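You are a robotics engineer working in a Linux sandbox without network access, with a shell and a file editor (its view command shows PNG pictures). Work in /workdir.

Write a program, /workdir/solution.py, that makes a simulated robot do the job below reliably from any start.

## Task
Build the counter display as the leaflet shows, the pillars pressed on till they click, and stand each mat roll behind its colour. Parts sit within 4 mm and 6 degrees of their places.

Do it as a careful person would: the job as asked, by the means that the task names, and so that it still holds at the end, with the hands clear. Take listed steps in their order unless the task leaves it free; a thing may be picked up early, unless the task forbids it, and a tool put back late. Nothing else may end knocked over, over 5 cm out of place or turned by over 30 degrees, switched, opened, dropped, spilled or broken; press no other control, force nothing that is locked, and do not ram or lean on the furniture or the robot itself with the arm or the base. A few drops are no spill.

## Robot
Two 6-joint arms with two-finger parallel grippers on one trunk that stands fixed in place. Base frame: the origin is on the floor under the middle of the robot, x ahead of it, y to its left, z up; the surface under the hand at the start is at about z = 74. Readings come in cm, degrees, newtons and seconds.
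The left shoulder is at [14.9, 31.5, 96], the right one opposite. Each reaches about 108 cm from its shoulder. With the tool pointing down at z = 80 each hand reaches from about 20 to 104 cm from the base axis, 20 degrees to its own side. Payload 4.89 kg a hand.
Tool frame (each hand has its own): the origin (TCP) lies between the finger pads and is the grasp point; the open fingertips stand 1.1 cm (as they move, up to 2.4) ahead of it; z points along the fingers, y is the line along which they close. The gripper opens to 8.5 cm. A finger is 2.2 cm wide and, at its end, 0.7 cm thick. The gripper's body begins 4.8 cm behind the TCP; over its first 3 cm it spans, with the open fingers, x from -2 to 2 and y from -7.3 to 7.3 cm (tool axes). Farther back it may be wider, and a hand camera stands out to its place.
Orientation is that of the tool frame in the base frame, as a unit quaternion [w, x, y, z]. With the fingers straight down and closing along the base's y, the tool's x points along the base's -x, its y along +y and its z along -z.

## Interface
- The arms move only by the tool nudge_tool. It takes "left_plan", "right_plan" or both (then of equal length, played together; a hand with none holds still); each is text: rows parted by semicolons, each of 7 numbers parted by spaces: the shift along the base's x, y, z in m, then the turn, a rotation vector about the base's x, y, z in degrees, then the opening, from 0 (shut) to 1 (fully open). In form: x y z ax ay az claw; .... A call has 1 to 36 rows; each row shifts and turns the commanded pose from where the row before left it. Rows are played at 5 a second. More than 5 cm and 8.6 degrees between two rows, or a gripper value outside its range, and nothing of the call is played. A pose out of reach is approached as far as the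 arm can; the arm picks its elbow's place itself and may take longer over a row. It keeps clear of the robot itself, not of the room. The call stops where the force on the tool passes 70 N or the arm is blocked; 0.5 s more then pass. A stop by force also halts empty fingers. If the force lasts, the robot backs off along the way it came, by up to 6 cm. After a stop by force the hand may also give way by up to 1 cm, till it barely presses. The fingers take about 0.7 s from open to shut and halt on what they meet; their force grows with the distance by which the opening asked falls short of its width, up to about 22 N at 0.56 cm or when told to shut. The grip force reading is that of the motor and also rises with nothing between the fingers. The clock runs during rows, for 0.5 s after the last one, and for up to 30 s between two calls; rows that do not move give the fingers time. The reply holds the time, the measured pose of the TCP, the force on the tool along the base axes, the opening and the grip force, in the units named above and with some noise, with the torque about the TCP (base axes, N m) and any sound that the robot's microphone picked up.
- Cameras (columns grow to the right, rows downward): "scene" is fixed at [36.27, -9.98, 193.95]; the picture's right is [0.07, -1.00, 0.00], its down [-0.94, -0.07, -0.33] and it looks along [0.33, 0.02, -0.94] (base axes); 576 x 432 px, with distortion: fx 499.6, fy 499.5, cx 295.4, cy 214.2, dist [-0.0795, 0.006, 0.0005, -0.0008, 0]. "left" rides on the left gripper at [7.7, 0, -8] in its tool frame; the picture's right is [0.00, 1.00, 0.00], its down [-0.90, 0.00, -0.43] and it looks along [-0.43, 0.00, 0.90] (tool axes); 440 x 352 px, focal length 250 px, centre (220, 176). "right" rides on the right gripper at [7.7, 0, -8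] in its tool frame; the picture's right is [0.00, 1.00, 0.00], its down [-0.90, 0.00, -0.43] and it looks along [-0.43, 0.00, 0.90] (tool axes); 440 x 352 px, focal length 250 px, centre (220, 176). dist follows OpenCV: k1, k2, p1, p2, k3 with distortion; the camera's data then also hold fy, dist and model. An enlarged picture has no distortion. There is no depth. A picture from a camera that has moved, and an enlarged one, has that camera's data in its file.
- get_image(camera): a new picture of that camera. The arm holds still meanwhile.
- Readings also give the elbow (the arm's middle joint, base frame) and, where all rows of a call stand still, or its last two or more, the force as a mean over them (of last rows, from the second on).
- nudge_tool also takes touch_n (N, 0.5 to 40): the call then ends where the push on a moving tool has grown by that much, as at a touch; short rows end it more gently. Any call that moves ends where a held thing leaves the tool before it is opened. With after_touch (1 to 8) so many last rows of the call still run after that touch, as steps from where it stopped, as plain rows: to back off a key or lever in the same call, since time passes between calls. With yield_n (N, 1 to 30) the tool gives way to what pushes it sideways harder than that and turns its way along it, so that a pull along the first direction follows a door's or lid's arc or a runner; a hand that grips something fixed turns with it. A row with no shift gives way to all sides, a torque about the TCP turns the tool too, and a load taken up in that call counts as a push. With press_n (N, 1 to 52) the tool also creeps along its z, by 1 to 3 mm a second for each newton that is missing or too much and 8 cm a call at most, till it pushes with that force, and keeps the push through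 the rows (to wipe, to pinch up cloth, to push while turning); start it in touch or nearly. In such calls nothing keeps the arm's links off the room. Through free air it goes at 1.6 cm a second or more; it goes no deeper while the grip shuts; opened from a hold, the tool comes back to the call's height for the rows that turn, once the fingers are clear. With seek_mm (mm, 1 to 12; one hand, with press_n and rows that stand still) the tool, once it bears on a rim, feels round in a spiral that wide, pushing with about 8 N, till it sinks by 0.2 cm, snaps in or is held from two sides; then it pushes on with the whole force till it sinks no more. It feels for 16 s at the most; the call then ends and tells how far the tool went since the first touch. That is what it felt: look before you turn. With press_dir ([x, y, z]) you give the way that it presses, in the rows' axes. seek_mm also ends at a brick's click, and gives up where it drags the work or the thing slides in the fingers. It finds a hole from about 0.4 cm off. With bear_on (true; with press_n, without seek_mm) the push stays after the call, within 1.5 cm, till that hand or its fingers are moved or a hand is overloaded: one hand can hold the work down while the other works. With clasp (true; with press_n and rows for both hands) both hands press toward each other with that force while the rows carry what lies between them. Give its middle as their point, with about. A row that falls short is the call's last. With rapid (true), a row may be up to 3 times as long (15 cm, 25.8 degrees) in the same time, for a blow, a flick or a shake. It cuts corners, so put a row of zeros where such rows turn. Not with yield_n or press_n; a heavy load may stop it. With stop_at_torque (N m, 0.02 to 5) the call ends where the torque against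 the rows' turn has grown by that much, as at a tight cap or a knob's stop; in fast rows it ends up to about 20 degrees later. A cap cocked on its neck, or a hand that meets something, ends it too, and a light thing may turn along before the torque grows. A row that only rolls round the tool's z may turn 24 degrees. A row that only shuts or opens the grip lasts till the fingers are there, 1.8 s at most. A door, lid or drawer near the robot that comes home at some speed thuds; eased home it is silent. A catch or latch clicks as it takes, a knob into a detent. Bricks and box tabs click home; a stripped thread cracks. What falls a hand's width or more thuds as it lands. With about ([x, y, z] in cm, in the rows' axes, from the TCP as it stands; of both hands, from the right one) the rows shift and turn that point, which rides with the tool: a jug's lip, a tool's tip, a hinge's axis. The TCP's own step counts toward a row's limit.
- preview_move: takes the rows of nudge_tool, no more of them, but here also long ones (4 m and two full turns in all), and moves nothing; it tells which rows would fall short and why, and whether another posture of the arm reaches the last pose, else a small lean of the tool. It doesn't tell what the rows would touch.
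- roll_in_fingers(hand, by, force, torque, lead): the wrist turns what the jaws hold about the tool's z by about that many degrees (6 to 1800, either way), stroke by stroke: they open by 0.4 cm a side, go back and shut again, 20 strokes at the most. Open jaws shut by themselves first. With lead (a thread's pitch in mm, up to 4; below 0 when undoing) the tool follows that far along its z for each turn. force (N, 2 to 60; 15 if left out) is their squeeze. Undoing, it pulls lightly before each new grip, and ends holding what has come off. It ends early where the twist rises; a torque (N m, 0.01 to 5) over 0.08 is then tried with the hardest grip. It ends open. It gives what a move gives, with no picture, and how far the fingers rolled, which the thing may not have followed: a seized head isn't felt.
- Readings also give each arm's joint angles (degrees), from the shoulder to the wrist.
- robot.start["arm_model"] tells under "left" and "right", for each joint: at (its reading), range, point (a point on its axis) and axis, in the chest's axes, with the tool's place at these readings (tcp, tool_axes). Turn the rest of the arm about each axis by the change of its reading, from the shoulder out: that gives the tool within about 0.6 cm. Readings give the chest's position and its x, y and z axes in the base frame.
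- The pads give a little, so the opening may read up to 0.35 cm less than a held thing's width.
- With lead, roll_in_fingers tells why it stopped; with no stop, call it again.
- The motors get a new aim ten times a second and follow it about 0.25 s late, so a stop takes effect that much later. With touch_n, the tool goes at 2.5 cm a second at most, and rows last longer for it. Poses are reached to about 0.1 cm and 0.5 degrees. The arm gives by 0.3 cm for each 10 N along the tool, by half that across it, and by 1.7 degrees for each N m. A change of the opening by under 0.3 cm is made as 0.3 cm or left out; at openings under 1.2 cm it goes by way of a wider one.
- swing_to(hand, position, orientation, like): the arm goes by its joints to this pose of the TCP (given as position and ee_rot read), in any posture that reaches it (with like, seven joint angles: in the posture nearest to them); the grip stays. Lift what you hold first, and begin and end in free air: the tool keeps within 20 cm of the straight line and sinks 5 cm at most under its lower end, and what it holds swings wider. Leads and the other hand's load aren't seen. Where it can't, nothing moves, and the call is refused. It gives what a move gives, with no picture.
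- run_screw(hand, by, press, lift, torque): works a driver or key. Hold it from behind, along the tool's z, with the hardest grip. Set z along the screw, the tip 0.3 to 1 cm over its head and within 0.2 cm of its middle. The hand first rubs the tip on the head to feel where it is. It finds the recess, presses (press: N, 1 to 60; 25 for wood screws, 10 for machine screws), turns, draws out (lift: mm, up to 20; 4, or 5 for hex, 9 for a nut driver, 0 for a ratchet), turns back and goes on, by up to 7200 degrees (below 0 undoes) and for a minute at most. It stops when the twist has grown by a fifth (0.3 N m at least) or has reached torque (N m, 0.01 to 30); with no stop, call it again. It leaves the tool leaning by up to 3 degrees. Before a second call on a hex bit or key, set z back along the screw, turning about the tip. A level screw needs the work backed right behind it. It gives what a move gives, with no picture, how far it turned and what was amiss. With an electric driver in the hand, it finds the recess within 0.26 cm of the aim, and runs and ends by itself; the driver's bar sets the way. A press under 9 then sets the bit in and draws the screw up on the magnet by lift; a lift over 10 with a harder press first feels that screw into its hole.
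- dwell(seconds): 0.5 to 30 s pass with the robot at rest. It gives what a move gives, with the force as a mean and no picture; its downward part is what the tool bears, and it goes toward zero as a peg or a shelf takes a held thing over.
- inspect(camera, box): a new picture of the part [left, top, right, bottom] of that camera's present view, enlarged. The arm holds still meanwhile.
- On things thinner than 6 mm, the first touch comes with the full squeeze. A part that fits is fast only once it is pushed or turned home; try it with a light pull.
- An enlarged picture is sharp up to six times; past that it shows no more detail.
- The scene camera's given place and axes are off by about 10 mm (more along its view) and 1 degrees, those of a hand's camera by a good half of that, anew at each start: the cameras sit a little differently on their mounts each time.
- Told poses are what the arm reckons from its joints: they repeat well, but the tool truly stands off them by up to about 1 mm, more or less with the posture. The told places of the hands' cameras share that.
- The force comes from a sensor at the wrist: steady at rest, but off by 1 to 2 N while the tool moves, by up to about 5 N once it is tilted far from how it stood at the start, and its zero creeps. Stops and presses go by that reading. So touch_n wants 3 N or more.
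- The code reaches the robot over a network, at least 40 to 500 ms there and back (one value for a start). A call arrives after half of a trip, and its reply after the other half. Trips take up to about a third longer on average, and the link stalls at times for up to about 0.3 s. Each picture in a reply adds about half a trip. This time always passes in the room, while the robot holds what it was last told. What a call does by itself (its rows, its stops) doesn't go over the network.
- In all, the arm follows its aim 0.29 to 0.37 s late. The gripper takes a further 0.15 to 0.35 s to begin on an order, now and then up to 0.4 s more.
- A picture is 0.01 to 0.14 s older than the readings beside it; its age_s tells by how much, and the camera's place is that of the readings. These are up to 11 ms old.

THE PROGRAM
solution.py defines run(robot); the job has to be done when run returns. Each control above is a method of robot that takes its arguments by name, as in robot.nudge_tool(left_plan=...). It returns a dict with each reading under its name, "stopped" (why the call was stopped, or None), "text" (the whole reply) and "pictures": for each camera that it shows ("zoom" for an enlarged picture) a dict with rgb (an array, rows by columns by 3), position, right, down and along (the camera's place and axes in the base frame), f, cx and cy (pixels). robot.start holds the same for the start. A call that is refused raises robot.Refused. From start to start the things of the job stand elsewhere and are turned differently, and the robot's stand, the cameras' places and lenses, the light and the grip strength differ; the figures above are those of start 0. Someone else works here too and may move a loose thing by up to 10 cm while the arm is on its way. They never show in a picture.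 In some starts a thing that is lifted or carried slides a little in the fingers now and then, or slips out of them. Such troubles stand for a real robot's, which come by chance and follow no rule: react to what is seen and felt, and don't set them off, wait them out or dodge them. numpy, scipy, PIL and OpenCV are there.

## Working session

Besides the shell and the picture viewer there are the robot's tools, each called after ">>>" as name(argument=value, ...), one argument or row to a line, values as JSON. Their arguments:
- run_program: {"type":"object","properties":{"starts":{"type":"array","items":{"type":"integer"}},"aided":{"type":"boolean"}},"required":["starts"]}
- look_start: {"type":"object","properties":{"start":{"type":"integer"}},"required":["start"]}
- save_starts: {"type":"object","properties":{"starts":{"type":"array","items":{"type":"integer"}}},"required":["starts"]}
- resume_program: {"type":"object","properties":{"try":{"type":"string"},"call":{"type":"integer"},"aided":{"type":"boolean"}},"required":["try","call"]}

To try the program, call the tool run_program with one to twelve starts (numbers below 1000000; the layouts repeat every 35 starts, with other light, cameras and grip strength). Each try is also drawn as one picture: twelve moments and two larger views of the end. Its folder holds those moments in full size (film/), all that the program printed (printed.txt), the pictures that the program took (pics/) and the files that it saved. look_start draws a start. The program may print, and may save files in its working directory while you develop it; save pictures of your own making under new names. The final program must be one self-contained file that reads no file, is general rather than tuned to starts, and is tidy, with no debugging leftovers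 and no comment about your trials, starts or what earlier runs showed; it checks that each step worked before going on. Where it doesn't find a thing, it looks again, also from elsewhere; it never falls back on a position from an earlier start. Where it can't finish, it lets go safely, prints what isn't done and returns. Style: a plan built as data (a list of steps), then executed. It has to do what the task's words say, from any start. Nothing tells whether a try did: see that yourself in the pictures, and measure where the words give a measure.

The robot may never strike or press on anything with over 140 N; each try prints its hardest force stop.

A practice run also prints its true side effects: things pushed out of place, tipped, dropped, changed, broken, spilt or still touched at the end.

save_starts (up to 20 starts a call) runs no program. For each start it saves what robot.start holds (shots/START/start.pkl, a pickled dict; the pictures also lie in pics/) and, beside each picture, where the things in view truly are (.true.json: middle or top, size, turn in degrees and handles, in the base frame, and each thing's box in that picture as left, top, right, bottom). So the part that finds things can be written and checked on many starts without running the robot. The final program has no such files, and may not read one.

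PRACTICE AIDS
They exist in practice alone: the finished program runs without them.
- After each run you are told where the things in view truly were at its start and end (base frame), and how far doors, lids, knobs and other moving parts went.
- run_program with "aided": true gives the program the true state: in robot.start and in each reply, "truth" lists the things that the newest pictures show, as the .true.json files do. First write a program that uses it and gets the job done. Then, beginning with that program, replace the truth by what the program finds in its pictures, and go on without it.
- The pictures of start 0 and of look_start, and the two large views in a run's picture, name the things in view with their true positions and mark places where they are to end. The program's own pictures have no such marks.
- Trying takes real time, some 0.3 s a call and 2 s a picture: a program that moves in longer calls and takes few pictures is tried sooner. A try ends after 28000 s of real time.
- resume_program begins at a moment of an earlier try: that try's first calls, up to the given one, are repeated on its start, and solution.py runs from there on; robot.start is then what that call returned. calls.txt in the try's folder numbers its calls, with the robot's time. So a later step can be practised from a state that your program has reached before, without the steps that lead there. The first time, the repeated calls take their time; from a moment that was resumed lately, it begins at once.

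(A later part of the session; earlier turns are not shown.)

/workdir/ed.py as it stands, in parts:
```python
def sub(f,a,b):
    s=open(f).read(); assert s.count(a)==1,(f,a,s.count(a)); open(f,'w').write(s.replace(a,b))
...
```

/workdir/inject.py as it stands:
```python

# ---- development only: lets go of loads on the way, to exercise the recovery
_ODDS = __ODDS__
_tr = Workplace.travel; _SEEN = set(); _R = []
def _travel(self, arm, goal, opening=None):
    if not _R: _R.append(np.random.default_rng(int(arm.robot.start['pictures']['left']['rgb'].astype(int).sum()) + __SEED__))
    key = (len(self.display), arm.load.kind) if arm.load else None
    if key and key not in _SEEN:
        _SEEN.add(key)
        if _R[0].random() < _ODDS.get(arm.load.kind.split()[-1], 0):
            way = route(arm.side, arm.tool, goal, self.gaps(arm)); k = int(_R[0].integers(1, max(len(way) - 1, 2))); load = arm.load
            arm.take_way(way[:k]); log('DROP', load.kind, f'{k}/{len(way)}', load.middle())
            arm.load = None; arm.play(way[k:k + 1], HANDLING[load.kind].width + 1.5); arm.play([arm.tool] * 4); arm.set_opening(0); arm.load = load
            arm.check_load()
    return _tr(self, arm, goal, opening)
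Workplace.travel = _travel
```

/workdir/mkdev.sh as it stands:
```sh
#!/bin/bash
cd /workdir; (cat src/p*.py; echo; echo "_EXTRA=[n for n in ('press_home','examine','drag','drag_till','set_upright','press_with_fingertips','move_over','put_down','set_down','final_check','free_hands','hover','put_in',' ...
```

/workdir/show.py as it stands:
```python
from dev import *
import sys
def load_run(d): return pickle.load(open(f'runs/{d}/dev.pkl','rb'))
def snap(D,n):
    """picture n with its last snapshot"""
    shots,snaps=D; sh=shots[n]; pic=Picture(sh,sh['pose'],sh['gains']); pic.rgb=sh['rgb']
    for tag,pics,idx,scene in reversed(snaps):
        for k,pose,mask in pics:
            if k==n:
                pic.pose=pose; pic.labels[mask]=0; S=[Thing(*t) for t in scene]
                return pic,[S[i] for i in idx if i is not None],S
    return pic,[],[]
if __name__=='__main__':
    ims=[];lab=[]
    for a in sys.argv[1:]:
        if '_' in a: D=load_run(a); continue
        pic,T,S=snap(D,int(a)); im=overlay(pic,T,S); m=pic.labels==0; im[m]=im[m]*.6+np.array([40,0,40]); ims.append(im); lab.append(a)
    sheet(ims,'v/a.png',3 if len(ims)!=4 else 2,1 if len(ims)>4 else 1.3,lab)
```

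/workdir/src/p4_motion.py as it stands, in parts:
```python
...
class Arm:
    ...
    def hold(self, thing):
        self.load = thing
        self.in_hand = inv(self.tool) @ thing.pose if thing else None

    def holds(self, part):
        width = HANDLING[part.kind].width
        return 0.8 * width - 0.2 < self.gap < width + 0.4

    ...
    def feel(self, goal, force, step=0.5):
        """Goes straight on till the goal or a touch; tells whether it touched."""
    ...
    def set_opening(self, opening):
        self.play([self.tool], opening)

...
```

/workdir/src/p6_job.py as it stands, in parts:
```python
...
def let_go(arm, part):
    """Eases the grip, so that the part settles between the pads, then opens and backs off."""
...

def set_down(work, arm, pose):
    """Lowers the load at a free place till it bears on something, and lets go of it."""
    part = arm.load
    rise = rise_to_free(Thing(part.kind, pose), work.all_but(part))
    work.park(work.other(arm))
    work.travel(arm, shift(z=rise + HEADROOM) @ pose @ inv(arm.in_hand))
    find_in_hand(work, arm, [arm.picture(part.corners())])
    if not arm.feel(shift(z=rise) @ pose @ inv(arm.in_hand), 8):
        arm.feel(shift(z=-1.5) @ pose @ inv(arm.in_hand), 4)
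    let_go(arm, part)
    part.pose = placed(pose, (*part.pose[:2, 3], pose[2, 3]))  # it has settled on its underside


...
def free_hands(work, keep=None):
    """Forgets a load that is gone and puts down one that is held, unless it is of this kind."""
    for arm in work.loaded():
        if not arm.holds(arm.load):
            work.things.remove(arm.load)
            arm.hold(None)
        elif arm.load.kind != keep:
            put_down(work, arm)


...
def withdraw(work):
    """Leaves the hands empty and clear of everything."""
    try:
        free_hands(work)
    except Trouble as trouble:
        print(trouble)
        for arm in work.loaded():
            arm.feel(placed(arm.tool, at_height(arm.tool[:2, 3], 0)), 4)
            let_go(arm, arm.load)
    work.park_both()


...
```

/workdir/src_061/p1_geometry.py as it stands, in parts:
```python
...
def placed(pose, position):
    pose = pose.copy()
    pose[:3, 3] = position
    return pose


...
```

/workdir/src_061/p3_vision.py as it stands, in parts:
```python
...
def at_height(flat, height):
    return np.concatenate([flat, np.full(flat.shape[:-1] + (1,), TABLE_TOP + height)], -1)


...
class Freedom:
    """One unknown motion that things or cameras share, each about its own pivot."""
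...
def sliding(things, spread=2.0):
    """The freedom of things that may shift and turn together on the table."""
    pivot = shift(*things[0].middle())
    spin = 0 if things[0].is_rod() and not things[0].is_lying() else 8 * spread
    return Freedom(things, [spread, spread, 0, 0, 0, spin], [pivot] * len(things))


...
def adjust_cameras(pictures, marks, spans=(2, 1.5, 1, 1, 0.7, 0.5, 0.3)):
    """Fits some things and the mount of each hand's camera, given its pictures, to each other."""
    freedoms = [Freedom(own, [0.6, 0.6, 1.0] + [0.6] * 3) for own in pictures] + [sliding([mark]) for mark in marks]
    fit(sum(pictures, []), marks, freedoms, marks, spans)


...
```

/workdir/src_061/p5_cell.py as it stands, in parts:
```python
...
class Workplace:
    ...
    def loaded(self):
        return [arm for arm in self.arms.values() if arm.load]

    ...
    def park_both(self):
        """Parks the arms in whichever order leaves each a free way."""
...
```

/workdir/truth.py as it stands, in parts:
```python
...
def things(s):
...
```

```bash
cd /workdir; sed -n 1,16p runs/062_start211/log.txt | cut -c1-220; sed -n 88,98p runs/062_start199/calls.txt | cut -c1-300; sed -n 38,44p runs/062_start211/calls.txt | cut -c1-300; sed -n '/back red roll/,$p' runs/062_start212/log.txt | sed -n 14,40p | cut -c1-220
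```

```text
  80.7 #32   LOCATE True base* 0.99 deck 0.99 leaf 0.87 card 0.85 red  0.75 pink 0.77 purp 0.71 red  0.76 pink 0.72 purp 0.68 roll 0.96 pill 0.95 pill 0.89 pill 0.85 pill 0.91
  80.7 #32  STEP pillar 1 on its stud
 110.7 #33    PICK pillar right grip 4 tilt 15 at [66.24 -28 74] cost 0.0
 110.7 #34     settle pillar True pic 14 moved [-.09 -.09 0] sup 0.93 err [-.05 0 .05] tilt 0.0/0
 115.6 #36     . r 5 None   p [65.98, -28.11, 79.09] F [0.2, 0.1, 1.0] gap 3.81
 124.7 #40      . r None stopped in row 17 (right hand): the held thing left the tool; the commanded pose is now the measured one   p [89.53, 4.38, 85.65] F [0.2, -0.3, 0.6] gap 0.0
 124.7 #40      !! travel Trouble the pillar has slipped out of the fingers
 124.7 #40  free_hands -> 
 126.7 #41    . r None stopped in row 3 (right hand): the held thing left the tool; the commanded pose is now the measured one   p [90.62, -3.09, 89.83] F [0.5, -0.1, -0.7] gap 0.0
 126.7 #41    !! travel Trouble the arm was stopped on its way
 168.6 #55   LOCATE True base* 0.97 deck 0.98 leaf 0.85 card 0.82 red  0.72 pink 0.77 purp 0.69 red  0.74 pink 0.74 purp 0.67 roll 0.92 pill 0.92 pill 0.80 pill 0.80 pill 0.88
 168.6 #55  STEP pillar 1 on its stud
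 182.6 #57    CHECK pic 21 lean [-.48 -.01] sup 0.95 carrier 0.94 err [-.02 -.02 -.15] tilt 0.0/0
 189.2 #61    . l 4    p [90.07, 4.38, 85.8] F [-0.8, 0.6, 2.4] gap 0.0
 192.0 #62     . l 28  heard snap p [90.08, 4.36, 85.69] F [-1.7, 0.6, 4.2] gap 0.0
 192.0 #62    press_home -> True
88 218.6 s nudge_tool
89 219.9 s nudge_tool
90 221.3 s nudge_tool
91 228.2 s nudge_tool
92 228.3 s inspect
93 230.3 s nudge_tool
94 231.7 s nudge_tool
95 236.0 s nudge_tool
96 239.3 s nudge_tool
97 239.4 s get_image
98 243.5 s nudge_tool
38 118.3 s nudge_tool
39 120.0 s nudge_tool
40 124.7 s nudge_tool
41 126.7 s nudge_tool
42 132.9 s nudge_tool
43 136.2 s nudge_tool
44 136.5 s get_image
 501.3 #176   . l 6    p [85.39, -5.23, 90.29] F [-0.3, -0.1, 0.8] gap 2.69
 507.1 #180   CHECK pic 48 lean [.27 -.05] sup 0.67 carrier 0.96 err [.06 -.31 0] tilt 0.0/0
 507.1 #180 STEP the front red roll
 521.6 #182   PICK red roll right grip 9 tilt 45 at [80.20 7.50 75.60] cost 0.4
 521.6 #183    settle red roll True pic 49 moved [-.24 .04 0] sup 0.76 err [-.22 -.10 0] tilt 90.0/90
 526.8 #185    . r 5 None   p [65.24, 8.42, 76.47] F [-1.9, 0.3, 3.0] gap 4.72
 540.1 #190   sight True pic 50 inhand [.36 .03 .41] [-.14 -2.82 .13] sup 0.71 carrier [-.13 .15] 0.11 sup 0.94 err [.03 .03 -.11] tilt 2.6/2 | err [0 -.03 0] yaw -0.1
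 543.6 #192   sight True pic 51 inhand [.01 .02 -.09] [.01 .35 .03] sup 0.77 carrier [-.01 .04] 0.08 sup 0.96 err [-.03 -.07 -.05] tilt 0.3/1 | err [-.01 .01 0] yaw 0.0
 546.8 #194   sight True pic 52 inhand [.03 -.02 -.02] [.51 -5.87 -.40] sup 0.66 carrier [-.02 -.01] -0.12 sup 0.96 err [.06 .67 .12] tilt 6.0/0 | err [-.03 0 0] yaw -0.1
 550.5 #196   sight True pic 53 inhand [-.02 .02 .07] [-.41 5.96 .43] sup 0.69 carrier [.02 .02] 0.07 sup 0.96 err [-.06 -.02 -.04] tilt 6.0/6 | err [-.02 .02 0] yaw -0.0
 559.8 #198   . r 6    p [85.86, -0.44, 90.4] F [-0.9, -0.8, 5.3] gap 2.65
 565.5 #202   CHECK pic 54 lean [.13 1.45] sup 0.65 carrier 0.97 err [-.04 .04 0] tilt 0.0/0
 565.5 #202 STEP the back pink roll
 578.0 #204   PICK pink roll left grip 4 tilt 20 at [87.52 20.56 74.60] cost 0.0
 578.0 #205    settle pink roll True pic 55 moved [.04 .03 0] sup 0.74 err [.06 -.22 0] tilt 0.0/0
 583.2 #207    . l 5 None   p [87.27, 20.59, 88.31] F [-1.2, -0.5, -0.4] gap 4.72
 592.8 #212   sight True pic 56 inhand [-.12 -.07 0] [-.30 -.16 .14] sup 0.78 carrier [.16 -.23] -0.19 sup 0.89 err [.09 -.21 .03] tilt 0.4/1 | err [.17 -.18 0] yaw -0.2
 595.6 #214   sight True pic 57 inhand [0 0 .03] [-.01 .03 0] sup 0.74 carrier [-.03 .02] -0.03 sup 0.84 err [.10 -.21 .02] tilt 0.4/1 | err [.13 -.16 0] yaw -0.3
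 602.7 #216   . l 6    p [79.62, -5.09, 89.03] F [-0.7, -0.5, 0.9] gap 2.69
 608.7 #220   CHECK pic 58 lean [-.83 .46] sup 0.88 carrier 0.94 err [.04 -.02 0] tilt 0.0/0
 608.7 #220 STEP the front pink roll
 614.1 #221   PICK pink roll left grip 4 tilt 20 at [79.91 31.04 74.60] cost 0.1
 614.1 #222    settle pink roll True pic 59 moved [.03 .07 0] sup 0.83 err [.04 -.09 0] tilt 0.0/0
 619.3 #224    . l 5 None   p [79.64, 31.31, 88.35] F [-0.5, 0.0, -0.5] gap 4.72
 629.1 #229   sight True pic 60 inhand [-.09 -.06 .02] [-.03 -.15 .04] sup 0.79 carrier [.01 -.15] 0.09 sup 0.95 err [.09 -.29 .08] tilt 0.1/0 | err [.12 -.27 0] yaw -0.2
 636.7 #231   . l 6    p [80.05, 0.69, 89.02] F [-0.2, -0.2, 0.4] gap 2.65
 642.4 #235   CHECK pic 61 lean [-.90 .55] sup 0.83 carrier 0.93 err [-.08 -.22 0] tilt 0.0/0
```

```bash
cd /workdir; python3 - <<'E'
from ed import *
sub(J,'''def set_down(work, arm, pose):''','''def leave_below(arm, part):
    """Lowers a part that the fingers still have, however it sits, till it touches, and lets go of it."""
    arm.hold(None)
    arm.set_opening(0)
    if arm.gap > 0.2:
        arm.feel(placed(arm.tool, at_height(arm.tool[:2, 3], 0)), 4)
        let_go(arm, part)


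def set_down(work, arm, pose):''')
sub(J,'''    """Forgets a load that is gone and puts down one that is held, unless it is of this kind."""
    for arm in work.loaded():
        if not arm.holds(arm.load):
            work.things.remove(arm.load)
            arm.hold(None)
''','''    """Forgets a load that has slipped and puts down one that is held, unless it is of this kind."""
    for arm in work.loaded():
        if not arm.holds(arm.load):
            work.things.remove(arm.load)
            leave_below(arm, arm.load)
''')
sub(J,'''            arm.feel(placed(arm.tool, at_height(arm.tool[:2, 3], 0)), 4)
            let_go(arm, arm.load)
    work.park_both()''','''            leave_below(arm, arm.load)
    work.park_both()''')
sub(V,'''    freedoms = [Freedom(own, [0.6, 0.6, 1.0] + [0.6] * 3) for own in pictures] + [sliding([mark]) for mark in marks]
''','''    freedoms = [Freedom(own, [0.6, 0.6, 1.0] + [0.6] * 3) for own in pictures]
    freedoms += [sliding([mark]) for mark in marks]
''')
E
cat src/p1_geometry.py src/p3_vision.py
```

```text
"""Builds the counter display: pillars, deck, mat rolls, header card.

Lengths are in cm, angles in degrees, poses are 4 x 4 matrices in the base frame.
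"""
from copy import copy
from dataclasses import dataclass, replace
from itertools import product

import cv2
import numpy as np
from scipy.ndimage import gaussian_filter, map_coordinates
from scipy.spatial.distance import cdist
from scipy.spatial.transform import Rotation


class Trouble(Exception):
    """Something did not go as planned; the step looks again and tries anew."""


# ---------------------------------------------------------------- poses

def shift(x=0.0, y=0.0, z=0.0):
    pose = np.eye(4)
    pose[:3, 3] = x, y, z
    return pose


def turn(x=0.0, y=0.0, z=0.0):
    pose = np.eye(4)
    pose[:3, :3] = cv2.Rodrigues(np.radians([float(x), float(y), float(z)]))[0]
    return pose


def offset(six):
    return shift(*six[:3]) @ turn(*six[3:])


def apply(pose, points):
    return np.asarray(points, float) @ pose[:3, :3].T + pose[:3, 3]


def placed(pose, position):
    pose = pose.copy()
    pose[:3, 3] = position
    return pose


def turn_between(a, b):
    return Rotation.from_matrix(b[:3, :3] @ a[:3, :3].T).as_rotvec(degrees=True)


def distance(a, b):
    return np.linalg.norm(a[:3, 3] - b[:3, 3])


def yaw_of(pose):
    return np.degrees(np.arctan2(pose[1, 0], pose[0, 0]))


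def straight(a, b, step=2.0, sweep=6.0):
    """The poses after a, up to b, on the straight way."""
    way, angle = b[:3, 3] - a[:3, 3], turn_between(a, b)
    count = int(max(1, np.ceil(np.linalg.norm(way) / step), np.ceil(np.linalg.norm(angle) / sweep)))
    return [placed(turn(*angle * k / count) @ a, a[:3, 3] + way * k / count)
            for k in range(1, count + 1)]


inv = np.linalg.inv
UP = np.array([0.0, 0.0, 1.0])
DOWN = turn(y=180)


def pointing(heading, tilt, roll=0.0):
    """The tool with its fingers down, leaning by tilt towards heading."""
    return turn(z=heading) @ turn(y=-tilt) @ DOWN @ turn(z=roll)


# ---------------------------------------------------------------- the robot's shape

SHOULDER = np.array([6.0, -42.0, 96.0])
UPPER_ARM, FOREARM, WRIST_SIDE, WRIST_LINK, HAND_LENGTH = 42.5, 39.2, 13.4, 10.0, 24.2
JOINT_LOW = np.array([-150.0, -80.0, 9.0, -60.0, 14.0, -171.0])
JOINT_HIGH = np.array([150.0, 108.0, 155.0, 265.0, 166.0, 171.0])
MIRROR = {"right": np.eye(4), "left": np.diag([1.0, -1.0, 1.0, 1.0])}
FULL_GAP = 8.5
CAMERA = shift(7.7, 0, -8) @ turn(y=-25.47) @ turn(z=90)


def solve_arm(side, tools):
    """Joint angles (NaN where out of reach) and the elbow and wrist points for tool poses."""
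    mirror = MIRROR[side]
    tools = mirror @ np.reshape(tools, (-1, 4, 4)) @ mirror
    x, z = tools[:, :3, 0], tools[:, :3, 2]
    wrist = tools[:, :3, 3] - HAND_LENGTH * z - SHOULDER
    radius = np.hypot(wrist[:, 0], wrist[:, 1])
    heading = np.arctan2(wrist[:, 1], wrist[:, 0]) - np.arcsin(np.minimum(WRIST_SIDE / radius, 1))
    ahead = np.column_stack([np.cos(heading), np.sin(heading), 0 * heading])
    inward = np.cross(UP, ahead)
    pitch = np.arctan2((z * ahead).sum(1), -z[:, 2])
    link = np.cos(pitch)[:, None] * ahead + np.sin(pitch)[:, None] * UP
    knuckle = wrist - WRIST_LINK * link
    out, up = (knuckle * ahead).sum(1), knuckle[:, 2]
    cosine = (out ** 2 + up ** 2 - UPPER_ARM ** 2 - FOREARM ** 2) / (2 * UPPER_ARM * FOREARM)
    bend = np.arccos(np.clip(cosine, -1, 1))
    lift = np.arctan2(out, up) - np.arctan2(FOREARM * np.sin(bend), UPPER_ARM + FOREARM * np.cos(bend))
    swing = np.arccos(np.clip((z * inward).sum(1), -1, 1))
    roll = np.arctan2(-(np.cross(link, x) * z).sum(1), -(link * x).sum(1))
    joints = np.degrees(np.column_stack([heading, lift, bend, pitch + lift + bend, swing, roll]))
    joints[((joints < JOINT_LOW) | (joints > JOINT_HIGH)).any(1)] = np.nan
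    elbow = UPPER_ARM * (np.sin(lift)[:, None] * ahead + np.cos(lift)[:, None] * UP)
    points = np.stack([elbow, knuckle - WRIST_SIDE * inward, knuckle, wrist], 1) + SHOULDER
    return joints, points @ mirror[:3, :3]


def tool_at(side, joints):
    heading, lift, bend, wrist, swing, roll = joints
    tool = (shift(*SHOULDER) @ turn(z=heading) @ turn(y=lift) @ shift(z=UPPER_ARM)
            @ turn(y=bend) @ shift(0, WRIST_SIDE, FOREARM) @ turn(y=-wrist) @ shift(WRIST_LINK)
            @ turn(x=90 - swing) @ DOWN @ turn(z=roll) @ shift(z=HAND_LENGTH))
    return MIRROR[side] @ tool @ MIRROR[side]


def reachable(side, tools):
    return np.isfinite(solve_arm(side, tools)[0][:, 0])


def fingertip(gap):
    """How far the fingertips stand ahead of the TCP."""
    return np.sqrt(5.72 ** 2 - (gap / 2 - 0.6) ** 2) - 3.29


def hand_balls(gap):
    """The hand as balls (x, y, z, radius) in the tool frame."""
    tip, pad = fingertip(gap), gap / 2
    finger = [(x, pad + y, tip, 0.0) for x in (-1.1, 0, 1.1) for y in (0, 0.7)]
    finger += [(x, pad + 0.65, tip - back, 0.65) for x in (-0.5, 0.5) for back in (1.0, 1.9, 2.8, 3.7)]
    joint = np.array([pad + 2.1, tip - 4.9])
    elbow = np.array([5.3 + 0.15 * gap, -6.2 - 0.25 * gap])
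    links = [(pad + 1.0, tip - 4.5), joint, (2 * joint + elbow) / 3, (joint + 2 * elbow) / 3, elbow]
    finger += [(x, y, z, 1.0) for x in (-0.9, 0.9) for y, z in links]
    finger += [(0, 1.2, -6.7, 1.9), (0, 2.6, -8.8, 1.9), (-4.2, 0.7, -9.3, 1.5)]
    body = [(2.7 * np.cos(a), 2.7 * np.sin(a), -11.3, 1.3) for a in np.arange(8) * np.pi / 4]
    body += [(0, 0, z, 4.1) for z in (-14.0, -17.0, -20.5, -24.0, -26.5)]
    body += [(8.1, 0, -9.9, 2.1), (5.2, 0, -11.4, 1.0)]
    finger = np.array(finger, float)
    return np.vstack([finger, finger * [1, -1, 1, 1], body])


def arm_balls(side, tools, carried):
    """Centres (one set for each pose) and radii of the balls that cover arm, hand and load."""
    tools = np.reshape(tools, (-1, 4, 4))
    elbow, first, second, third = solve_arm(side, tools)[1].transpose(1, 0, 2)
    links = [elbow + (first - elbow) * k for k in np.linspace(0.2, 1.0, 8)]
    links += [first + (second - first) * k for k in (-0.15, 0.35, 0.7, 1.0)]
    links += [second + (third - second) * k for k in (-0.25, 0.5)]
    inward, shoulder = second - first, apply(MIRROR[side], SHOULDER)
    upper = [shoulder + (elbow - shoulder) * k + inward for k in (0.4, 0.6, 0.8)]
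    upper += [elbow + inward * k for k in (0, 0.6, 1.2)]
    hand = carried[:, :3] @ tools[:, :3, :3].transpose(0, 2, 1) + tools[:, None, :3, 3]
    return (np.concatenate([hand, np.stack(links + upper, 1)], 1),
            np.r_[carried[:, 3], [4.8] * len(links), [6.5] * len(upper)])



# ---------------------------------------------------------------- pictures

TABLE_COLOUR = np.array([120, 150, 180], np.float32)
HUES = [(TABLE, -0.22, 0.18), (FLOOR, -0.27, -0.21), (WHITE, 0.02, -0.03), (WOOD, 0.22, -0.32),
        (RED, 1.0, -0.08), (PINK, 0.45, 0.13), (PURPLE, 0.4, 0.45), (PURPLE, 0.8, 0.7)]


def white_balance(colour, usual):
    """The gains that give the table its known colour; the usual ones where it hardly shows."""
    red, green, blue = colour.transpose(2, 0, 1)
    table = (blue > 1.2 * red) & (blue > 1.07 * green) & (green > 1.06 * red) & (blue > 80)
    return TABLE_COLOUR / np.median(colour[table], axis=0) if table.mean() > 0.15 else usual


def colour_labels(colour, clipped):
    """What each pixel shows. A channel that is clipped may in truth be brighter than it reads."""
    logs, misfit = np.log(colour + 6).transpose(2, 0, 1), []
    for _, redder, bluer in HUES:
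        levels = np.stack([logs[0] - redder, logs[1], logs[2] - bluer])
        red, green, blue = np.where(clipped, 0.25 * levels + 0.75 * levels.max(0), levels)
        misfit.append((red - green) ** 2 + (blue - green) ** 2)
    labels = np.array([hue[0] for hue in HUES], np.uint8)[np.argmin(misfit, axis=0)]
    light, blueness = colour.mean(2), logs[2] - logs[0]
    labels[(labels == WHITE) & (blueness > 0.08) & (light < 215) & ~clipped[0]] = TABLE
    labels[(labels & (WHITE | TABLE) > 0) & (light < 112 - 115 * blueness.clip(0, 0.5))] = DARK
    labels[clipped.all(0)] = WHITE
    return labels


class Picture:
    """A hand camera's picture: its colours, their labels and the camera's pose."""

    def __init__(self, shot, pose, gains):
        self.pose, self.focal = pose, shot["f"]
        self.centre = np.array([shot["cx"], shot["cy"]]) - 0.5
        self.size = np.array(shot["rgb"].shape[1::-1])
        colour = cv2.GaussianBlur(np.float32(shot["rgb"]), (0, 0), 0.7)
        self.gains = white_balance(colour, gains)
        self.colour = colour * self.gains
        self.labels = colour_labels(self.colour, colour.transpose(2, 0, 1) > 240)

    def project(self, points):
        local = (points - self.pose[:3, 3]) @ self.pose[:3, :3]
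        depth = np.maximum(local[..., 2], 0.5)
        return self.focal * local[..., :2] / depth[..., None] + self.centre, depth

    def ahead(self, solid):
        """The corners of that part of a solid which lies ahead of the camera."""
        corners = solid.corners()
        depth = (corners - self.pose[:3, 3]) @ self.pose[:3, 2] - 2
        front = depth > 0
        share = depth[front, None] / (depth[front, None] - depth[~front])
        cuts = corners[front, None] + share[..., None] * (corners[~front] - corners[front, None])
        return np.vstack([corners[front], cuts.reshape(-1, 3)])

    def read(self, image, pixels, mode=cv2.INTER_NEAREST):
        return cv2.remap(image, np.float32(pixels), None, mode, borderValue=0)

    def rays(self, step):
        """The directions, in the camera's frame, through the middles of squares so many pixels wide."""
        columns, rows = np.meshgrid(*(np.arange((step - 1) / 2, length, step) for length in self.size))
        rays = np.dstack([columns - self.centre[0], rows - self.centre[1], 0 * rows + self.focal])
        return rays / np.linalg.norm(rays, axis=2, keepdims=True)

    def blot(self, balls, margin):
        """Takes the labels off what these balls cover."""
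        centres = apply(inv(self.pose), balls[:, :3])
        ahead = (centres[:, 2] > 0) & (np.linalg.norm(centres, axis=1) > balls[:, 3] + 3)
        centres, radii = centres[ahead], balls[ahead, 3] + margin
        along = self.rays(4) @ centres.T
        covered = np.uint8(((centres ** 2).sum(1) - along ** 2 < radii ** 2).any(2))
        self.labels[cv2.resize(covered, self.size.tolist(), interpolation=cv2.INTER_NEAREST) > 0] = 0

    def labels_without(self, solids):
        labels = self.labels.copy()
        for corners in map(self.ahead, solids):
            if len(corners):
                hull = cv2.convexHull(np.int32(self.project(corners)[0] + 0.5))
                cv2.fillConvexPoly(labels, hull, 0)
                cv2.polylines(labels, [hull], True, 0, 3)
        return labels


# ---------------------------------------------------------------- searching the table

CELL = 0.5
GRID = np.stack(np.meshgrid(np.arange(48, 135, CELL), np.arange(-66, 66, CELL), indexing="ij"), -1)


def at_height(flat, height):
    return np.concatenate([flat, np.full(flat.shape[:-1] + (1,), TABLE_TOP + height)], -1)


def evidence(pictures, known, height, colours):
    """For each place at this height, how many pictures show: anything, these colours, others."""
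    masks = [solid for thing in known for solid in thing.solids()
             if (solid.colours or WHITE | DARK | TABLE) & colours
             or solid.corners()[:, 2].max() > TABLE_TOP + height + 1]
    points = at_height(GRID, height)
    labels = np.stack([p.read(p.labels_without(masks), p.project(points)[0]) for p in pictures])
    shown = (labels > 0, labels & colours > 0, (labels > 0) & (labels & (colours | FLOOR) == 0))
    return [np.float32(count.sum(0)) for count in shown]


def mean_over(region, counts):
    return cv2.filter2D(counts, -1, np.float32(region / region.sum()), borderType=cv2.BORDER_CONSTANT)


def table_share(pictures, known, width):
    """For each place, how much of a square this wide around it shows the bare table."""
    seen, table, _ = evidence(pictures, known, 0.0, TABLE)
    square = np.ones((int(width / CELL) | 1,) * 2)
    return mean_over(square, table / np.maximum(seen, 1)) / (mean_over(square, seen.clip(0, 1)) + 0.1)


def search(pictures, known, kind, rest, layers, yaws):
    """The likeliest places for a thing that rests so: its sections filled, their surroundings not."""
    reach = int((np.linalg.norm(Thing(kind, rest).corners()[:, :2], axis=1).max() + 2) / CELL)
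    steps = np.arange(-reach, reach + 1) * CELL
    window = np.stack(np.meshgrid(steps, steps, indexing="ij"), -1)
    counts = [evidence(pictures, known, *layer) for layer in layers]
    on_table = table_share(pictures, known, 12 + 2 * reach * CELL) > 0.12
    totals = []
    for yaw in yaws:
        thing, total = Thing(kind, shift(z=TABLE_TOP) @ turn(z=yaw) @ rest), 0
        for (height, _), (seen, alike, other) in zip(layers, counts):
            points = at_height(window, height)
            gap = thing.gap(points)
            for hole in thing.solids(HOLES):
                off_centre = np.linalg.norm((points - hole.pose[:3, 3])[..., :2], axis=-1)
                gap = np.maximum(gap, hole.half[0] - off_centre)
            inside, around = gap < 0.1, (gap > 0.4) & (gap < 1.4)
            filled = mean_over(inside, alike) / (mean_over(inside, seen) + 0.4)
            clear = (mean_over(around, other) + 0.1) / (mean_over(around, seen) + 0.2)
            total = total + on_table * filled * clear / len(layers)
        totals.append(total)
    best, turns = np.max(totals, axis=0), np.argmax(totals, axis=0)
    for _ in range(4):
        cell = np.unravel_index(best.argmax(), best.shape)
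        pose = shift(*GRID[cell], TABLE_TOP) @ turn(z=yaws[turns[cell]]) @ rest
        yield best[cell], Thing(kind, pose)
        best = best * (np.linalg.norm(GRID - GRID[cell], axis=-1) > reach * CELL)


# ---------------------------------------------------------------- fitting outlines

ROUGH, FINE = (1.2, 0.8, 0.5, 0.3), (0.5, 0.3, 0.2, 0.15)  # how far off edges are sought, in turn


def shows_edge_on(picture, solid):
    """Whether a solid is an upright board whose face hardly shows in the picture."""
    eye = apply(inv(solid.pose), picture.pose[:3, 3])
    away = np.linalg.norm(eye)
    facing = abs(eye[1]) / away
    breadth = 2 * np.median(solid.half) * facing * picture.focal / away
    return not solid.is_rod and solid.half[1] < 0.25 and (facing < 0.2 or breadth < 6)


def outline(picture, solid):
    """Points on a solid's outline and the outward directions there in the picture."""
    corners = picture.ahead(solid)
    if not len(corners) or shows_edge_on(picture, solid):
        return np.zeros((0, 3)), np.zeros((0, 2))
    pixels = picture.project(corners)[0]
    first = cv2.convexHull(np.float32(pixels), returnPoints=False)[:, 0]
    second = np.roll(first, -1)
    sides = pixels[second] - pixels[first]
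    lengths = np.hypot(*sides.T) + 1e-9
    normals = sides[:, ::-1] * [1, -1] / lengths[:, None]
< truncated lines 334-396 >
... np.where(white & (outer & GAUDY > 0), 0, outer)  # a tag's rim would pass for the base's edge
    steps = steps[5:-5]
    step_out = (inner & colours[:, None] > 0) & (outer & colours[:, None] == 0) & (outer > 0)
    # The pillars mirror their surroundings and the base's sides are white too: there the shade tells.
    light = np.log(profile[..., 2] + 1)
    drop = (light[:, :-10] - light[:, 10:]) * (outer > 0)
    dimmed = (np.maximum.accumulate(light, 1) - light)[:, :-10] > 0.12
    step_out |= dark & (inner & (DARK | TABLE | WHITE) > 0) & (drop < -0.14)
    step_out |= white & (inner == WHITE) & (drop > 0.08)
    step_out &= ~(white & dimmed)
    # In a glare the wood is nearly white, but still warmer than what is beside it.
    warmth = np.log(profile[..., 0] + 1) - light
    cooler = (warmth[:, :-10] > 0.1) & (warmth[:, 10:] < np.minimum(warmth[:, :-10] - 0.13, 0.1))
    step_out |= (colours[:, None] == WOOD) & (inner == WHITE) & (outer > 0) & cooler
    peak = (slope >= np.roll(slope, 1, 1)) & (slope >= np.roll(slope, -1, 1)) & (slope > 3)
    merit = np.sqrt(slope) * step_out * peak * np.maximum(1 - (steps / reach[:, None]) ** 2, 0)
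    best, row = merit.argmax(1).clip(1, len(steps) - 2), np.arange(len(points))
    before, top, after = (slope[row, best + k] for k in (-1, 0, 1))
    offsets = steps[best] + 0.25 * (before - after) / np.minimum(before - 2 * top + after, -1e-6)
    middle = len(steps) // 2
    seen = (inner[:, middle] > 0) & (outer[:, middle] > 0)
    return np.where(merit[row, best] > 0, offsets, np.nan), seen


class Freedom:
    """One unknown motion that things or cameras share, each about its own pivot."""

    def __init__(self, movers, spread, pivots=None):
        self.movers, self.spread = movers, np.array(spread, float)
        pivots = pivots or [mover.pose for mover in movers]
        self.pivots = [inv(mover.pose) @ pivot for mover, pivot in zip(movers, pivots)]
        self.amount = np.zeros(6)

    def effect(self, mover, points, pulls):
        if mover not in self.movers:
            return np.zeros((len(points), 6))
        frame = mover.pose @ self.pivots[self.movers.index(mover)]
        twist = np.radians(np.cross(points - frame[:3, 3], pulls))
        return np.hstack([pulls @ frame[:3, :3], twist @ frame[:3, :3]]) * self.spread

    def move(self, amount):
        self.amount += amount
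        for mover, pivot in zip(self.movers, self.pivots):
            mover.pose = mover.pose @ pivot @ offset(amount * self.spread) @ inv(pivot)


def sliding(things, spread=2.0):
    """The freedom of things that may shift and turn together on the table."""
    pivot = shift(*things[0].middle())
    spin = 0 if things[0].is_rod() and not things[0].is_lying() else 8 * spread
    return Freedom(things, [spread, spread, 0, 0, 0, spin], [pivot] * len(things))


def fit(pictures, things, freedoms, scene, spans):
    """Moves things and cameras within their freedoms till the outlines lie on the edges seen."""
    for span in spans:
        effects, errors, weights = [np.zeros((0, 6 * len(freedoms)))], [np.zeros(0)], [np.zeros(0)]
        for picture, thing in product(pictures, things):
            points, normals, colours = expected_edges(picture, thing, scene)
            if len(points) < 5:
                continue
            offsets = measure_edges(picture, points, normals, colours, span)[0]
            found = np.isfinite(offsets)
            points, normals, offsets = points[found], normals[found], offsets[found]
            pixels, depth = picture.project(points)
            slant = -((pixels - picture.centre) * normals).sum(1) / picture.focal
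            pulls = np.column_stack([normals, slant]) @ picture.pose[:3, :3].T
            noise = np.hypot(0.4 * depth / picture.focal, max(0.015, (span - 0.2) / 4))
            effect = np.hstack([f.effect(thing, points, pulls) - f.effect(picture, points, pulls)
                                for f in freedoms])
            effects.append(effect / noise[:, None])
            errors.append(offsets * depth / picture.focal / noise)
            weights.append(np.full(len(points), min(1, 30 / (len(points) + 1))))
        effect, error, weight = np.vstack(effects), np.concatenate(errors), np.concatenate(weights)
        moved = np.concatenate([f.amount for f in freedoms])
        step = np.zeros(len(moved))
        for tolerance in (8, 4, 2, 1.5, 1.5):
            trusted = effect.T * weight / (1 + ((error - effect @ step) / tolerance) ** 2) ** 2
            step = np.linalg.solve(trusted @ effect + np.eye(len(step)), trusted @ error - moved)
        for freedom, amount in zip(freedoms, step.reshape(-1, 6)):
            freedom.move(amount)


def support(pictures, things, scene, span=0.15):
    """The share of the things' outlines that is seen where it is expected."""
    found = expected = 0
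    for picture, thing in product(pictures, things):
        points, normals, colours = expected_edges(picture, thing, scene)
        if len(points):
            offsets, seen = measure_edges(picture, points, normals, colours, span)
            found, expected = found + np.isfinite(offsets[seen]).sum(), expected + seen.sum()
    return found / (expected + 5)


def best_support(pictures, part, scene, span=0.15):
    return max(support([picture], [part], scene, span) for picture in pictures)


def likeness(picture, thing):
    """The share of a thing's area in a picture that has the colours which the thing has there."""
    solids, eye = thing.solids(), picture.pose[:3, 3]
    points = eye + picture.rays(4).reshape(-1, 3) @ picture.pose[:3, :3].T
    entries = np.array([solid.entry(eye, points, 0.02 * bool(solid.colours)) for solid in solids])
    colours = np.array([solid.colours for solid in solids])[entries.argmin(0)] * np.isfinite(entries.min(0))
    labels = picture.labels[2::4, 2::4].ravel()
    return np.count_nonzero(labels & colours) / (np.count_nonzero(labels * colours) + 1)


def needed(thing):
    """The support that confirms a thing. The deck needs more: a hole further on it looks alike."""
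    return 0.72 if thing.kind == "deck" else 0.45


def follow(pictures, things, group, scene, spread=2.0):
    """Fits things near their place, and the group that moves along; tells whether they are there."""
    before, results = [member.pose for member in group], []
    for spans, doubt in ((FINE, 0), ((1.2, 0.8) + FINE, 0.03)):
        fit(pictures, things, [sliding(group, spread)], scene, spans)
        results.append((support(pictures, things, scene) - doubt, [member.pose for member in group]))
        for member, pose in zip(group, before):
            member.pose = pose
        if results[-1][0] > 0.85:
            break
    score, poses = max(results, key=lambda result: result[0])
    if score > needed(things[0]):
        for member, pose in zip(group, poses):
            member.pose = pose
    return score > needed(things[0])


# ---------------------------------------------------------------- finding things

ALL_ROUND, HALF_ROUND = np.arange(0, 360, 6), np.arange(0, 180, 6)


def lying(radius, length):
    return shift(-length / 2, 0, radius) @ turn(y=90)


# For each kind the ways it may rest: its pose, the sections that give it away, the turns to try.
RESTS = {
    "base": [(np.eye(4), [(1.8, WHITE)], HALF_ROUND)],
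    "deck": [(shift(z=height), [(height + 0.5, WOOD)], ALL_ROUND) for height in (0, 8)],
    "roll holder": [(np.eye(4), [(3.0, WOOD)], HALF_ROUND)],
    "card": [(shift(z=1.6), [(13.1, RED), (16.1, RED)], np.arange(-180, 0, 4))],
    "leaflet": [(np.eye(4), [(0.3, WHITE | WOOD | PINK | RED)], np.arange(-126, -53, 4))],
    "pillar": [(np.eye(4), [(h, DARK) for h in (1.0, 3.0, 5.5)], [0]),
               (lying(1.0, 7.0), [(1.0, DARK)], np.arange(0, 360, 12))],
    **{kind: [(shift(z=0.6), [(15.4, colour)], [0]),
              (lying(1.6, 15.0), [(1.6, colour | WHITE)], np.arange(0, 180, 8))]
       for kind, colour in zip(COLUMNS, (RED, PINK, PURPLE))},
}


def variants(thing):
    """The poses that a search does not tell apart."""
    if thing.kind == "leaflet":
        return [Thing(thing.kind, thing.pose @ shift(x)) for x in (0, -6, 6)]
    if thing.kind == "pillar" and thing.is_lying():
        return [thing, Thing(thing.kind, thing.pose @ shift(z=6) @ turn(x=180))]
    return [thing]


def find(kind, pictures, known, rests=None):
    """The thing of this kind that the pictures show best besides the known ones, and how well."""
    best = (0, None)
    for rest in rests or RESTS[kind]:
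        for score, thing in search(pictures, known, kind, *rest):
            if score < max(best[0], 0.15):
                break
            for guess in variants(thing):
                vague = (4, 3, 2) if kind == "leaflet" else ()
                fit(pictures, [guess], [sliding([guess], 4.0)], known, vague + ROUGH)
                merit = np.sqrt(score) * support(pictures, [guess], known, 0.2)
                best = max(best, (merit, guess), key=lambda pair: pair[0])
    return best


HEIGHTS = np.arange(0.5, 26)
FLIPS = [np.eye(4), turn(x=180), turn(y=180), turn(z=180)]


def probes(part, dice):
    """A part's most telling solid, and points around its middle that have its colour or not."""
    body = part.solids()[0]
    solids = [solid for solid in part.solids() if solid.colours and not solid.colours & WHITE]
    points = part.middle() + dice.uniform(-1, 1, (4000, 3)) * (body.half + 2 * (body.half > 0.5))
    gap = np.min([solid.gap(points) for solid in solids], axis=0)
    for hole in part.solids(HOLES):
        gap = np.maximum(gap, hole.half[0] - np.hypot(*(points - hole.pose[:3, 3]).T[:2]))
    largest = max(solids, key=lambda solid: solid.half.prod())
    points -= largest.pose[:3, 3]
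    return largest, points[gap < 0.1][:80], points[(gap > 0.6) & (gap < 2)][:120]


def search_space(pictures, known, kind):
    """The likeliest poses of a part at any height and slant: it is filled, its surroundings not."""
    part, dice = Thing(kind, np.eye(4)), np.random.default_rng(0)
    core, inside, around = probes(part, dice)
    masks = [thing for thing in known if thing.kind != "base"]
    seen, alike, _ = np.stack([evidence(pictures, masks, h, core.colours) for h in HEIGHTS], -1)
    origin, steps = np.array([*GRID[0, 0], TABLE_TOP + HEIGHTS[0]]), np.array([CELL, CELL, 1])
    size = np.linalg.norm(part.solids()[0].half)
    promise = gaussian_filter((alike / (seen + 1)) ** 3, size / 5 / steps)
    promise *= table_share(pictures, known, 12 + 2 * size)[..., None] > 0.55
    promise[..., HEIGHTS > size + max(thing.middle()[2] - TABLE_TOP for thing in known)] = 0

    def share(points, turns, middles):
        cells = (points @ turns.as_matrix().transpose(0, 2, 1) + middles[:, None] - origin) / steps
        found, shown = (map_coordinates(counts, cells.T, order=1).mean(0) for counts in (alike, seen))
        return found / (shown + 0.5)

    for _ in range(5):
        spot = np.unravel_index(promise.argmax(), promise.shape) * steps + origin
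        turns, middles = Rotation.random(3000, dice), np.tile(spot, (3000, 1))
        for spread in 0.3 * 0.7 ** np.arange(9):
            turns = Rotation.from_rotvec(dice.normal(0, spread, middles.shape)) * turns
            middles = middles + dice.normal(0, spread * size, middles.shape)
            scores = share(inside, turns, middles) * (1 - share(around, turns, middles))
            best = np.argsort(-scores)[:50].repeat(16)
            turns, middles = turns[best], middles[best]
        pose = shift(*middles[0]) @ turn(*turns[0].as_rotvec(degrees=True))
        yield [Thing(kind, pose @ flip @ inv(core.pose)) for flip in FLIPS]
        promise[np.linalg.norm(GRID - spot[:2], axis=-1) < size] = 0


def tumbling(part, spread=2.0):
    """The freedom of a part that may have come to rest in any way."""
    return Freedom([part], [spread] * 3 + [8 * spread] * 3, [shift(*part.middle())])


def follow_aslant(pictures, part, scene):
    """Like follow, for a part that may also lie a little higher or more aslant than was thought."""
    guess, others = replace(part), [thing for thing in scene if thing is not part]
    fit(pictures, [guess], [tumbling(guess, 0.3)], others, FINE)
    is_there = support(pictures, [guess], others) > 0.75
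    if is_there:
        part.pose = guess.pose
    return is_there


def find_fallen(kind, pictures, known):
    """The part of this kind that the pictures show best in any pose, and its support."""
    best = (0, None)
    for guesses in search_space(pictures, known, kind):
        for guess in guesses:
            if kind not in ("pillar", "deck") or guess.pose[2, 2] > -0.5:  # not on peg or rail
                fit(pictures, [guess], [tumbling(guess)], known, (2, 1.5) + ROUGH + FINE)
                best = max(best, (support(pictures, [guess], known, 0.2), guess), key=lambda pair: pair[0])
        if best[0] > 0.8:
            break
    return best


def look_for(kind, pictures, known, may_have_fallen):
    """A further thing of this kind, or None."""
    score, thing = find(kind, pictures, known)
    thing = thing if score > (0.42 if kind == "pillar" else 0.2) else None
    shown = support(pictures, [thing], known, 0.2) if thing else 0
    if may_have_fallen and shown < 0.85:
        rival_shown, rival = find_fallen(kind, pictures, known)
        if rival_shown > max(shown + 0.08, 0.72 if kind in ("pillar", "deck") else 0.55):
            return rival
    return thing


def adjust_cameras(pictures, marks, spans=(2, 1.5, 1, 1, 0.7, 0.5, 0.3)):
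    """Fits some things and the mount of each hand's camera, given its pictures, to each other."""
    freedoms = [Freedom(own, [0.6, 0.6, 1.0] + [0.6] * 3) for own in pictures]
    freedoms += [sliding([mark]) for mark in marks]
    fit(sum(pictures, []), marks, freedoms, marks, spans)


def find_base(pictures):
    """Like find, for the base in the pictures of cameras that do not sit quite as told."""
    best = (0, None)
    for score, base in search(sum(pictures, []), [], "base", *RESTS["base"][0]):
        adjusted = [[copy(picture) for picture in own] for own in pictures]
        adjust_cameras(adjusted, [base])
        every = sum(adjusted, [])
        face_front(base, every)
        best = max(best, (score * support(every, [base], []), base), key=lambda pair: pair[0])
    return best


def face_front(base, pictures):
    """Turns the model of the base so that its recesses lie where their rims show."""
    rims = np.vstack([1.7 * circle(24) + (x, y, 1.9) for x, y in RECESSES])

    def brightness(pose):
        values = []
        for picture in pictures:
            pixels = picture.project(apply(pose, rims)[None])[0]
            light = picture.read(picture.colour, pixels, cv2.INTER_LINEAR).mean(2)
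            values.append(light[picture.read(picture.labels, pixels) & (WHITE | DARK) > 0])
        return np.concatenate(values + [[255]]).mean()

    base.pose = min(base.pose, base.pose @ turn(z=180), key=brightness)
```

```bash
cd /workdir; cat mkres.py; sed -n 55,75p runs/061_start199/calls.txt; cat mkinj.sh
```

```text
"""mkres.py RUN PIC: a dev solution that goes on from the scene known at the survey that begins with picture PIC"""
from show import *
import subprocess
D=load_run(sys.argv[1]); n=int(sys.argv[2]); shots=D[0]
scene=[s for tag,p,i,s in D[1] if p and p[0][0]==n][-1]
loc=[p for tag,p,i,s in D[1] if tag=='locate'][-1]
pics=[Picture(s,s['pose'],s['gains']) for s in shots[:14]]
table=cv2.convexHull(np.float32(GRID[table_share(pics,[],6)>0.75]))
k=loc[0][0]; poses={'right':(camera_pose(shots[k]),loc[0][1]),'left':(camera_pose(shots[k+3]),loc[3][1])}
subprocess.run('./mkdev.sh')
open('solution.py','a').write(f'''
_SCENE={[(k,p.round(4).tolist()) for k,p,_ in scene]!r}
_POSES={ {s:[q.tolist() for q in v] for s,v in poses.items()}!r}
_TABLE={table.tolist()!r}
def _run(robot):
    start = dict(robot.nudge_tool(left_plan='0 0 0 0 0 0 %.3f' % min(robot.start['left_finger_gap'] / 8.5, 1)))
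    start['pictures'] = {{s: robot.get_image(camera=s)['pictures'][s] for s in MIRROR}}
    robot.start = start
    work = Workplace(robot); work.table = np.float32(_TABLE)
    for s, arm in work.arms.items():
        told_, true_ = map(np.array, _POSES[s]); arm.mount = inv(told_) @ true_; arm.hand_margin = 0.35
    work.things = [Thing(k, np.array(p)) for k, p in _SCENE]; base = work.things[0]; work.display = [base]
    plan = make_plan(base)
    for step in plan[:-1]:
        for t in work.loose(step.kind):
            if np.linalg.norm(t.middle() - Thing(step.kind, base.pose @ step.place).middle()) < 1: step.finish(work, t); break
    try:
        work.survey()
        for step in plan: carry_out(work, step)
        work.survey()
    except Trouble as t: print(t)
    withdraw(work); print([s.name for s in open_steps(work, plan)])
''')
55 155.2 s nudge_tool
56 156.6 s nudge_tool
57 160.0 s nudge_tool
58 166.7 s nudge_tool
59 169.9 s nudge_tool
60 170.0 s get_image
61 174.1 s nudge_tool
62 174.2 s get_image
63 180.9 s nudge_tool
64 181.0 s get_image
65 186.0 s nudge_tool
66 189.2 s nudge_tool
67 189.3 s get_image
68 193.4 s nudge_tool
69 193.5 s get_image
70 200.1 s nudge_tool
71 200.2 s get_image
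72 222.2 s nudge_tool
73 222.3 s inspect
74 225.3 s nudge_tool
75 228.8 s nudge_tool
#!/bin/bash
cd /workdir; ./mkdev.sh; sed "s/__ODDS__/$1/; s/__SEED__/${2:-0}/" inject.py >> solution.py; python3 -m py_compile solution.py
```

```bash
cd /workdir; python3 mkres.py 061_start199 17 && python3 -m py_compile solution.py && echo ok
```

```text
ok
```

>>> resume_program(
  try="061_start199",
  call=71,
  aided=true,
)

```text
start 199: the program ran to its end; ended at 712 s after 238 calls; force stops 0; side effects: none; picture: runs/063_start199/film.png
truly, at the start (base frame, cm): display base middle [80.2, 0.3, 75.5], turned -104.0 degrees; mat roll middle [83.0, 28.3, 82.1], turned 60.0 degrees; mat roll middle [77.1, 22.5, 82.1], turned 110.0 degrees; header card middle [96.4, 27.1, 83.1], turned -104.0 degrees; mat roll middle [77.2, 34.1, 82.1], turned -90.0 degrees; mat roll middle [82.9, 22.5, 82.1], turned 160.0 degrees; hole deck middle [87.3, -36.5, 75.3], turned 82.0 degrees; mat roll middle [83.0, 34.1, 82.1], turned -40.0 degrees; mat roll middle [77.2, 28.3, 82.1], turned 10.0 degrees; pillar middle [75.2, -16.6, 75.0], turned 12.0 degrees; pillar middle [75.0, -28.2, 77.5], turned -108.0 degrees; pillar middle [66.8, -13.7, 77.5], turned -109.0 degrees; pillar middle [63.6, -33.3, 75.0], turned 24.0 degrees; roll holder middle [80.1, 28.3, 75.6], turned -90.0 degrees
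truly, at the end (base frame, cm): display base middle [80.1, 0.2, 75.5], turned -105.0 degrees; mat roll middle [77.5, 6.9, 82.7], turned 1.0 degrees; mat roll middle [83.0, 5.5, 82.7], turned 8.0 degrees; header card middle [85.6, -1.2, 90.1], turned 75.0 degrees; mat roll middle [81.6, -0.1, 82.7], turned -105.0 degrees; mat roll middle [76.0, 1.2, 82.7], turned 55.0 degrees; hole deck middle [80.1, 0.3, 83.3], turned -105.0 degrees; mat roll middle [80.0, -5.8, 82.7], turned 65.0 degrees; mat roll middle [74.4, -4.3, 82.7], turned -25.0 degrees; pillar middle [72.0, -8.4, 79.6], turned -165.0 degrees; pillar middle [77.2, 11.7, 79.6], turned -167.0 degrees; pillar middle [88.3, 8.8, 79.6], turned -94.0 degrees; pillar middle [83.0, -11.3, 79.6], turned -165.0 degrees
[]
```

```bash
cd /workdir; head -24 runs/063_start199/log.txt | cut -c1-210; ./mkdev.sh
```

```text
 239.6 #17   LOCATE True base* 0.97 pill* 0.86 deck 0.96 leaf 0.80 card 0.81 red  0.73 pink 0.72 purp 0.68 red  0.65 pink 0.69 purp 0.72 roll 0.94 pill 0.93 pill 0.93 pill 0.89
 239.6 #17  STEP pillar 2 on its stud
 251.1 #19     settle pillar True pic 6 moved [0 0 0] sup 0.91 err [-.10 -.01 -.05] tilt 89.4/90
 251.1 #19    examine -> 
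 264.3 #21    PICK pillar right grip 28 tilt 60 at [79.30 1.37 76.92] cost 3.8
 264.3 #22     settle pillar True pic 7 moved [-.03 -.12 0] sup 0.90 err [-.14 -.14 -.05] tilt 89.4/90
 268.5 #24     . r 5 None   p [77.3, 4.82, 79.08] F [0.3, -1.6, -0.4] gap 3.77
 277.7 #29    sight True pic 8 inhand [-.14 .15 .15] [.02 .23 -.32] sup 0.90 carrier [.19 .24] -0.07 sup 0.96 err [.07 .26 0] tilt 0.6/1 | err [.15 .20 0] yaw -0.4
 279.7 #31    sight True pic 9 inhand [0 0 0] [-.08 .19 .12] sup 0.89 carrier [-.03 .02] -0.13 sup 0.92 err [.08 .22 -.01] tilt 0.4/0 | err [.11 .22 0] yaw -0.5
 283.2 #33    . r 9    p [75.34, 10.72, 80.23] F [1.6, 0.3, 1.3] gap 2.0
 285.3 #34    . r 20  heard snap p [75.34, 10.65, 79.85] F [0.7, -0.1, -2.4] gap 2.0
 285.3 #34   press_home -> True
 289.9 #37  STEP pillar 3 on its stud
 296.2 #39     settle pillar True pic 10 moved [0 0 0] sup 0.93 err [.05 -.16 0] tilt 90.0/90
 296.2 #39    examine -> 
 302.3 #40    PICK pillar right grip 10 tilt 45 at [60.41 -34.90 75] cost 0.0
 302.3 #41     settle pillar True pic 11 moved [-.21 .25 0] sup 0.92 err [-.15 .08 0] tilt 90.0/90
 306.4 #43     . r 5 None   p [65.51, -32.28, 76.62] F [2.0, -1.0, 3.1] gap 3.77
 316.1 #48    sight True pic 12 inhand [-.14 .16 .13] [.62 -.17 -.78] sup 0.88 carrier [-.02 -.06] -0.08 sup 0.93 err [.12 .19 -.04] tilt 0.8/1 | err [.09 .16 0] yaw -0.6
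 318.1 #50    sight True pic 13 inhand [.04 .01 .05] [.05 .06 -.07] sup 0.88 carrier [-.14 -.02] 0.09 sup 0.88 err [.08 .17 -.18] tilt 0.1/0 | err [-.05 .14 0] yaw -0.5
 321.4 #52    . r 9    p [81.22, -11.65, 82.74] F [0.7, -0.5, 0.7] gap 2.0
 326.6 #53    . r SEEK stopped in row 3 (right hand): it sank and bears again, or is held from two sides; the commanded pose is now the measured one heard snap p [81.41, -11.74, 81.71] F [0.3, 0.4, 0.5] gap 1.9
 326.6 #53   press_home -> True
 331.2 #56  STEP pillar 4 on its stud
```

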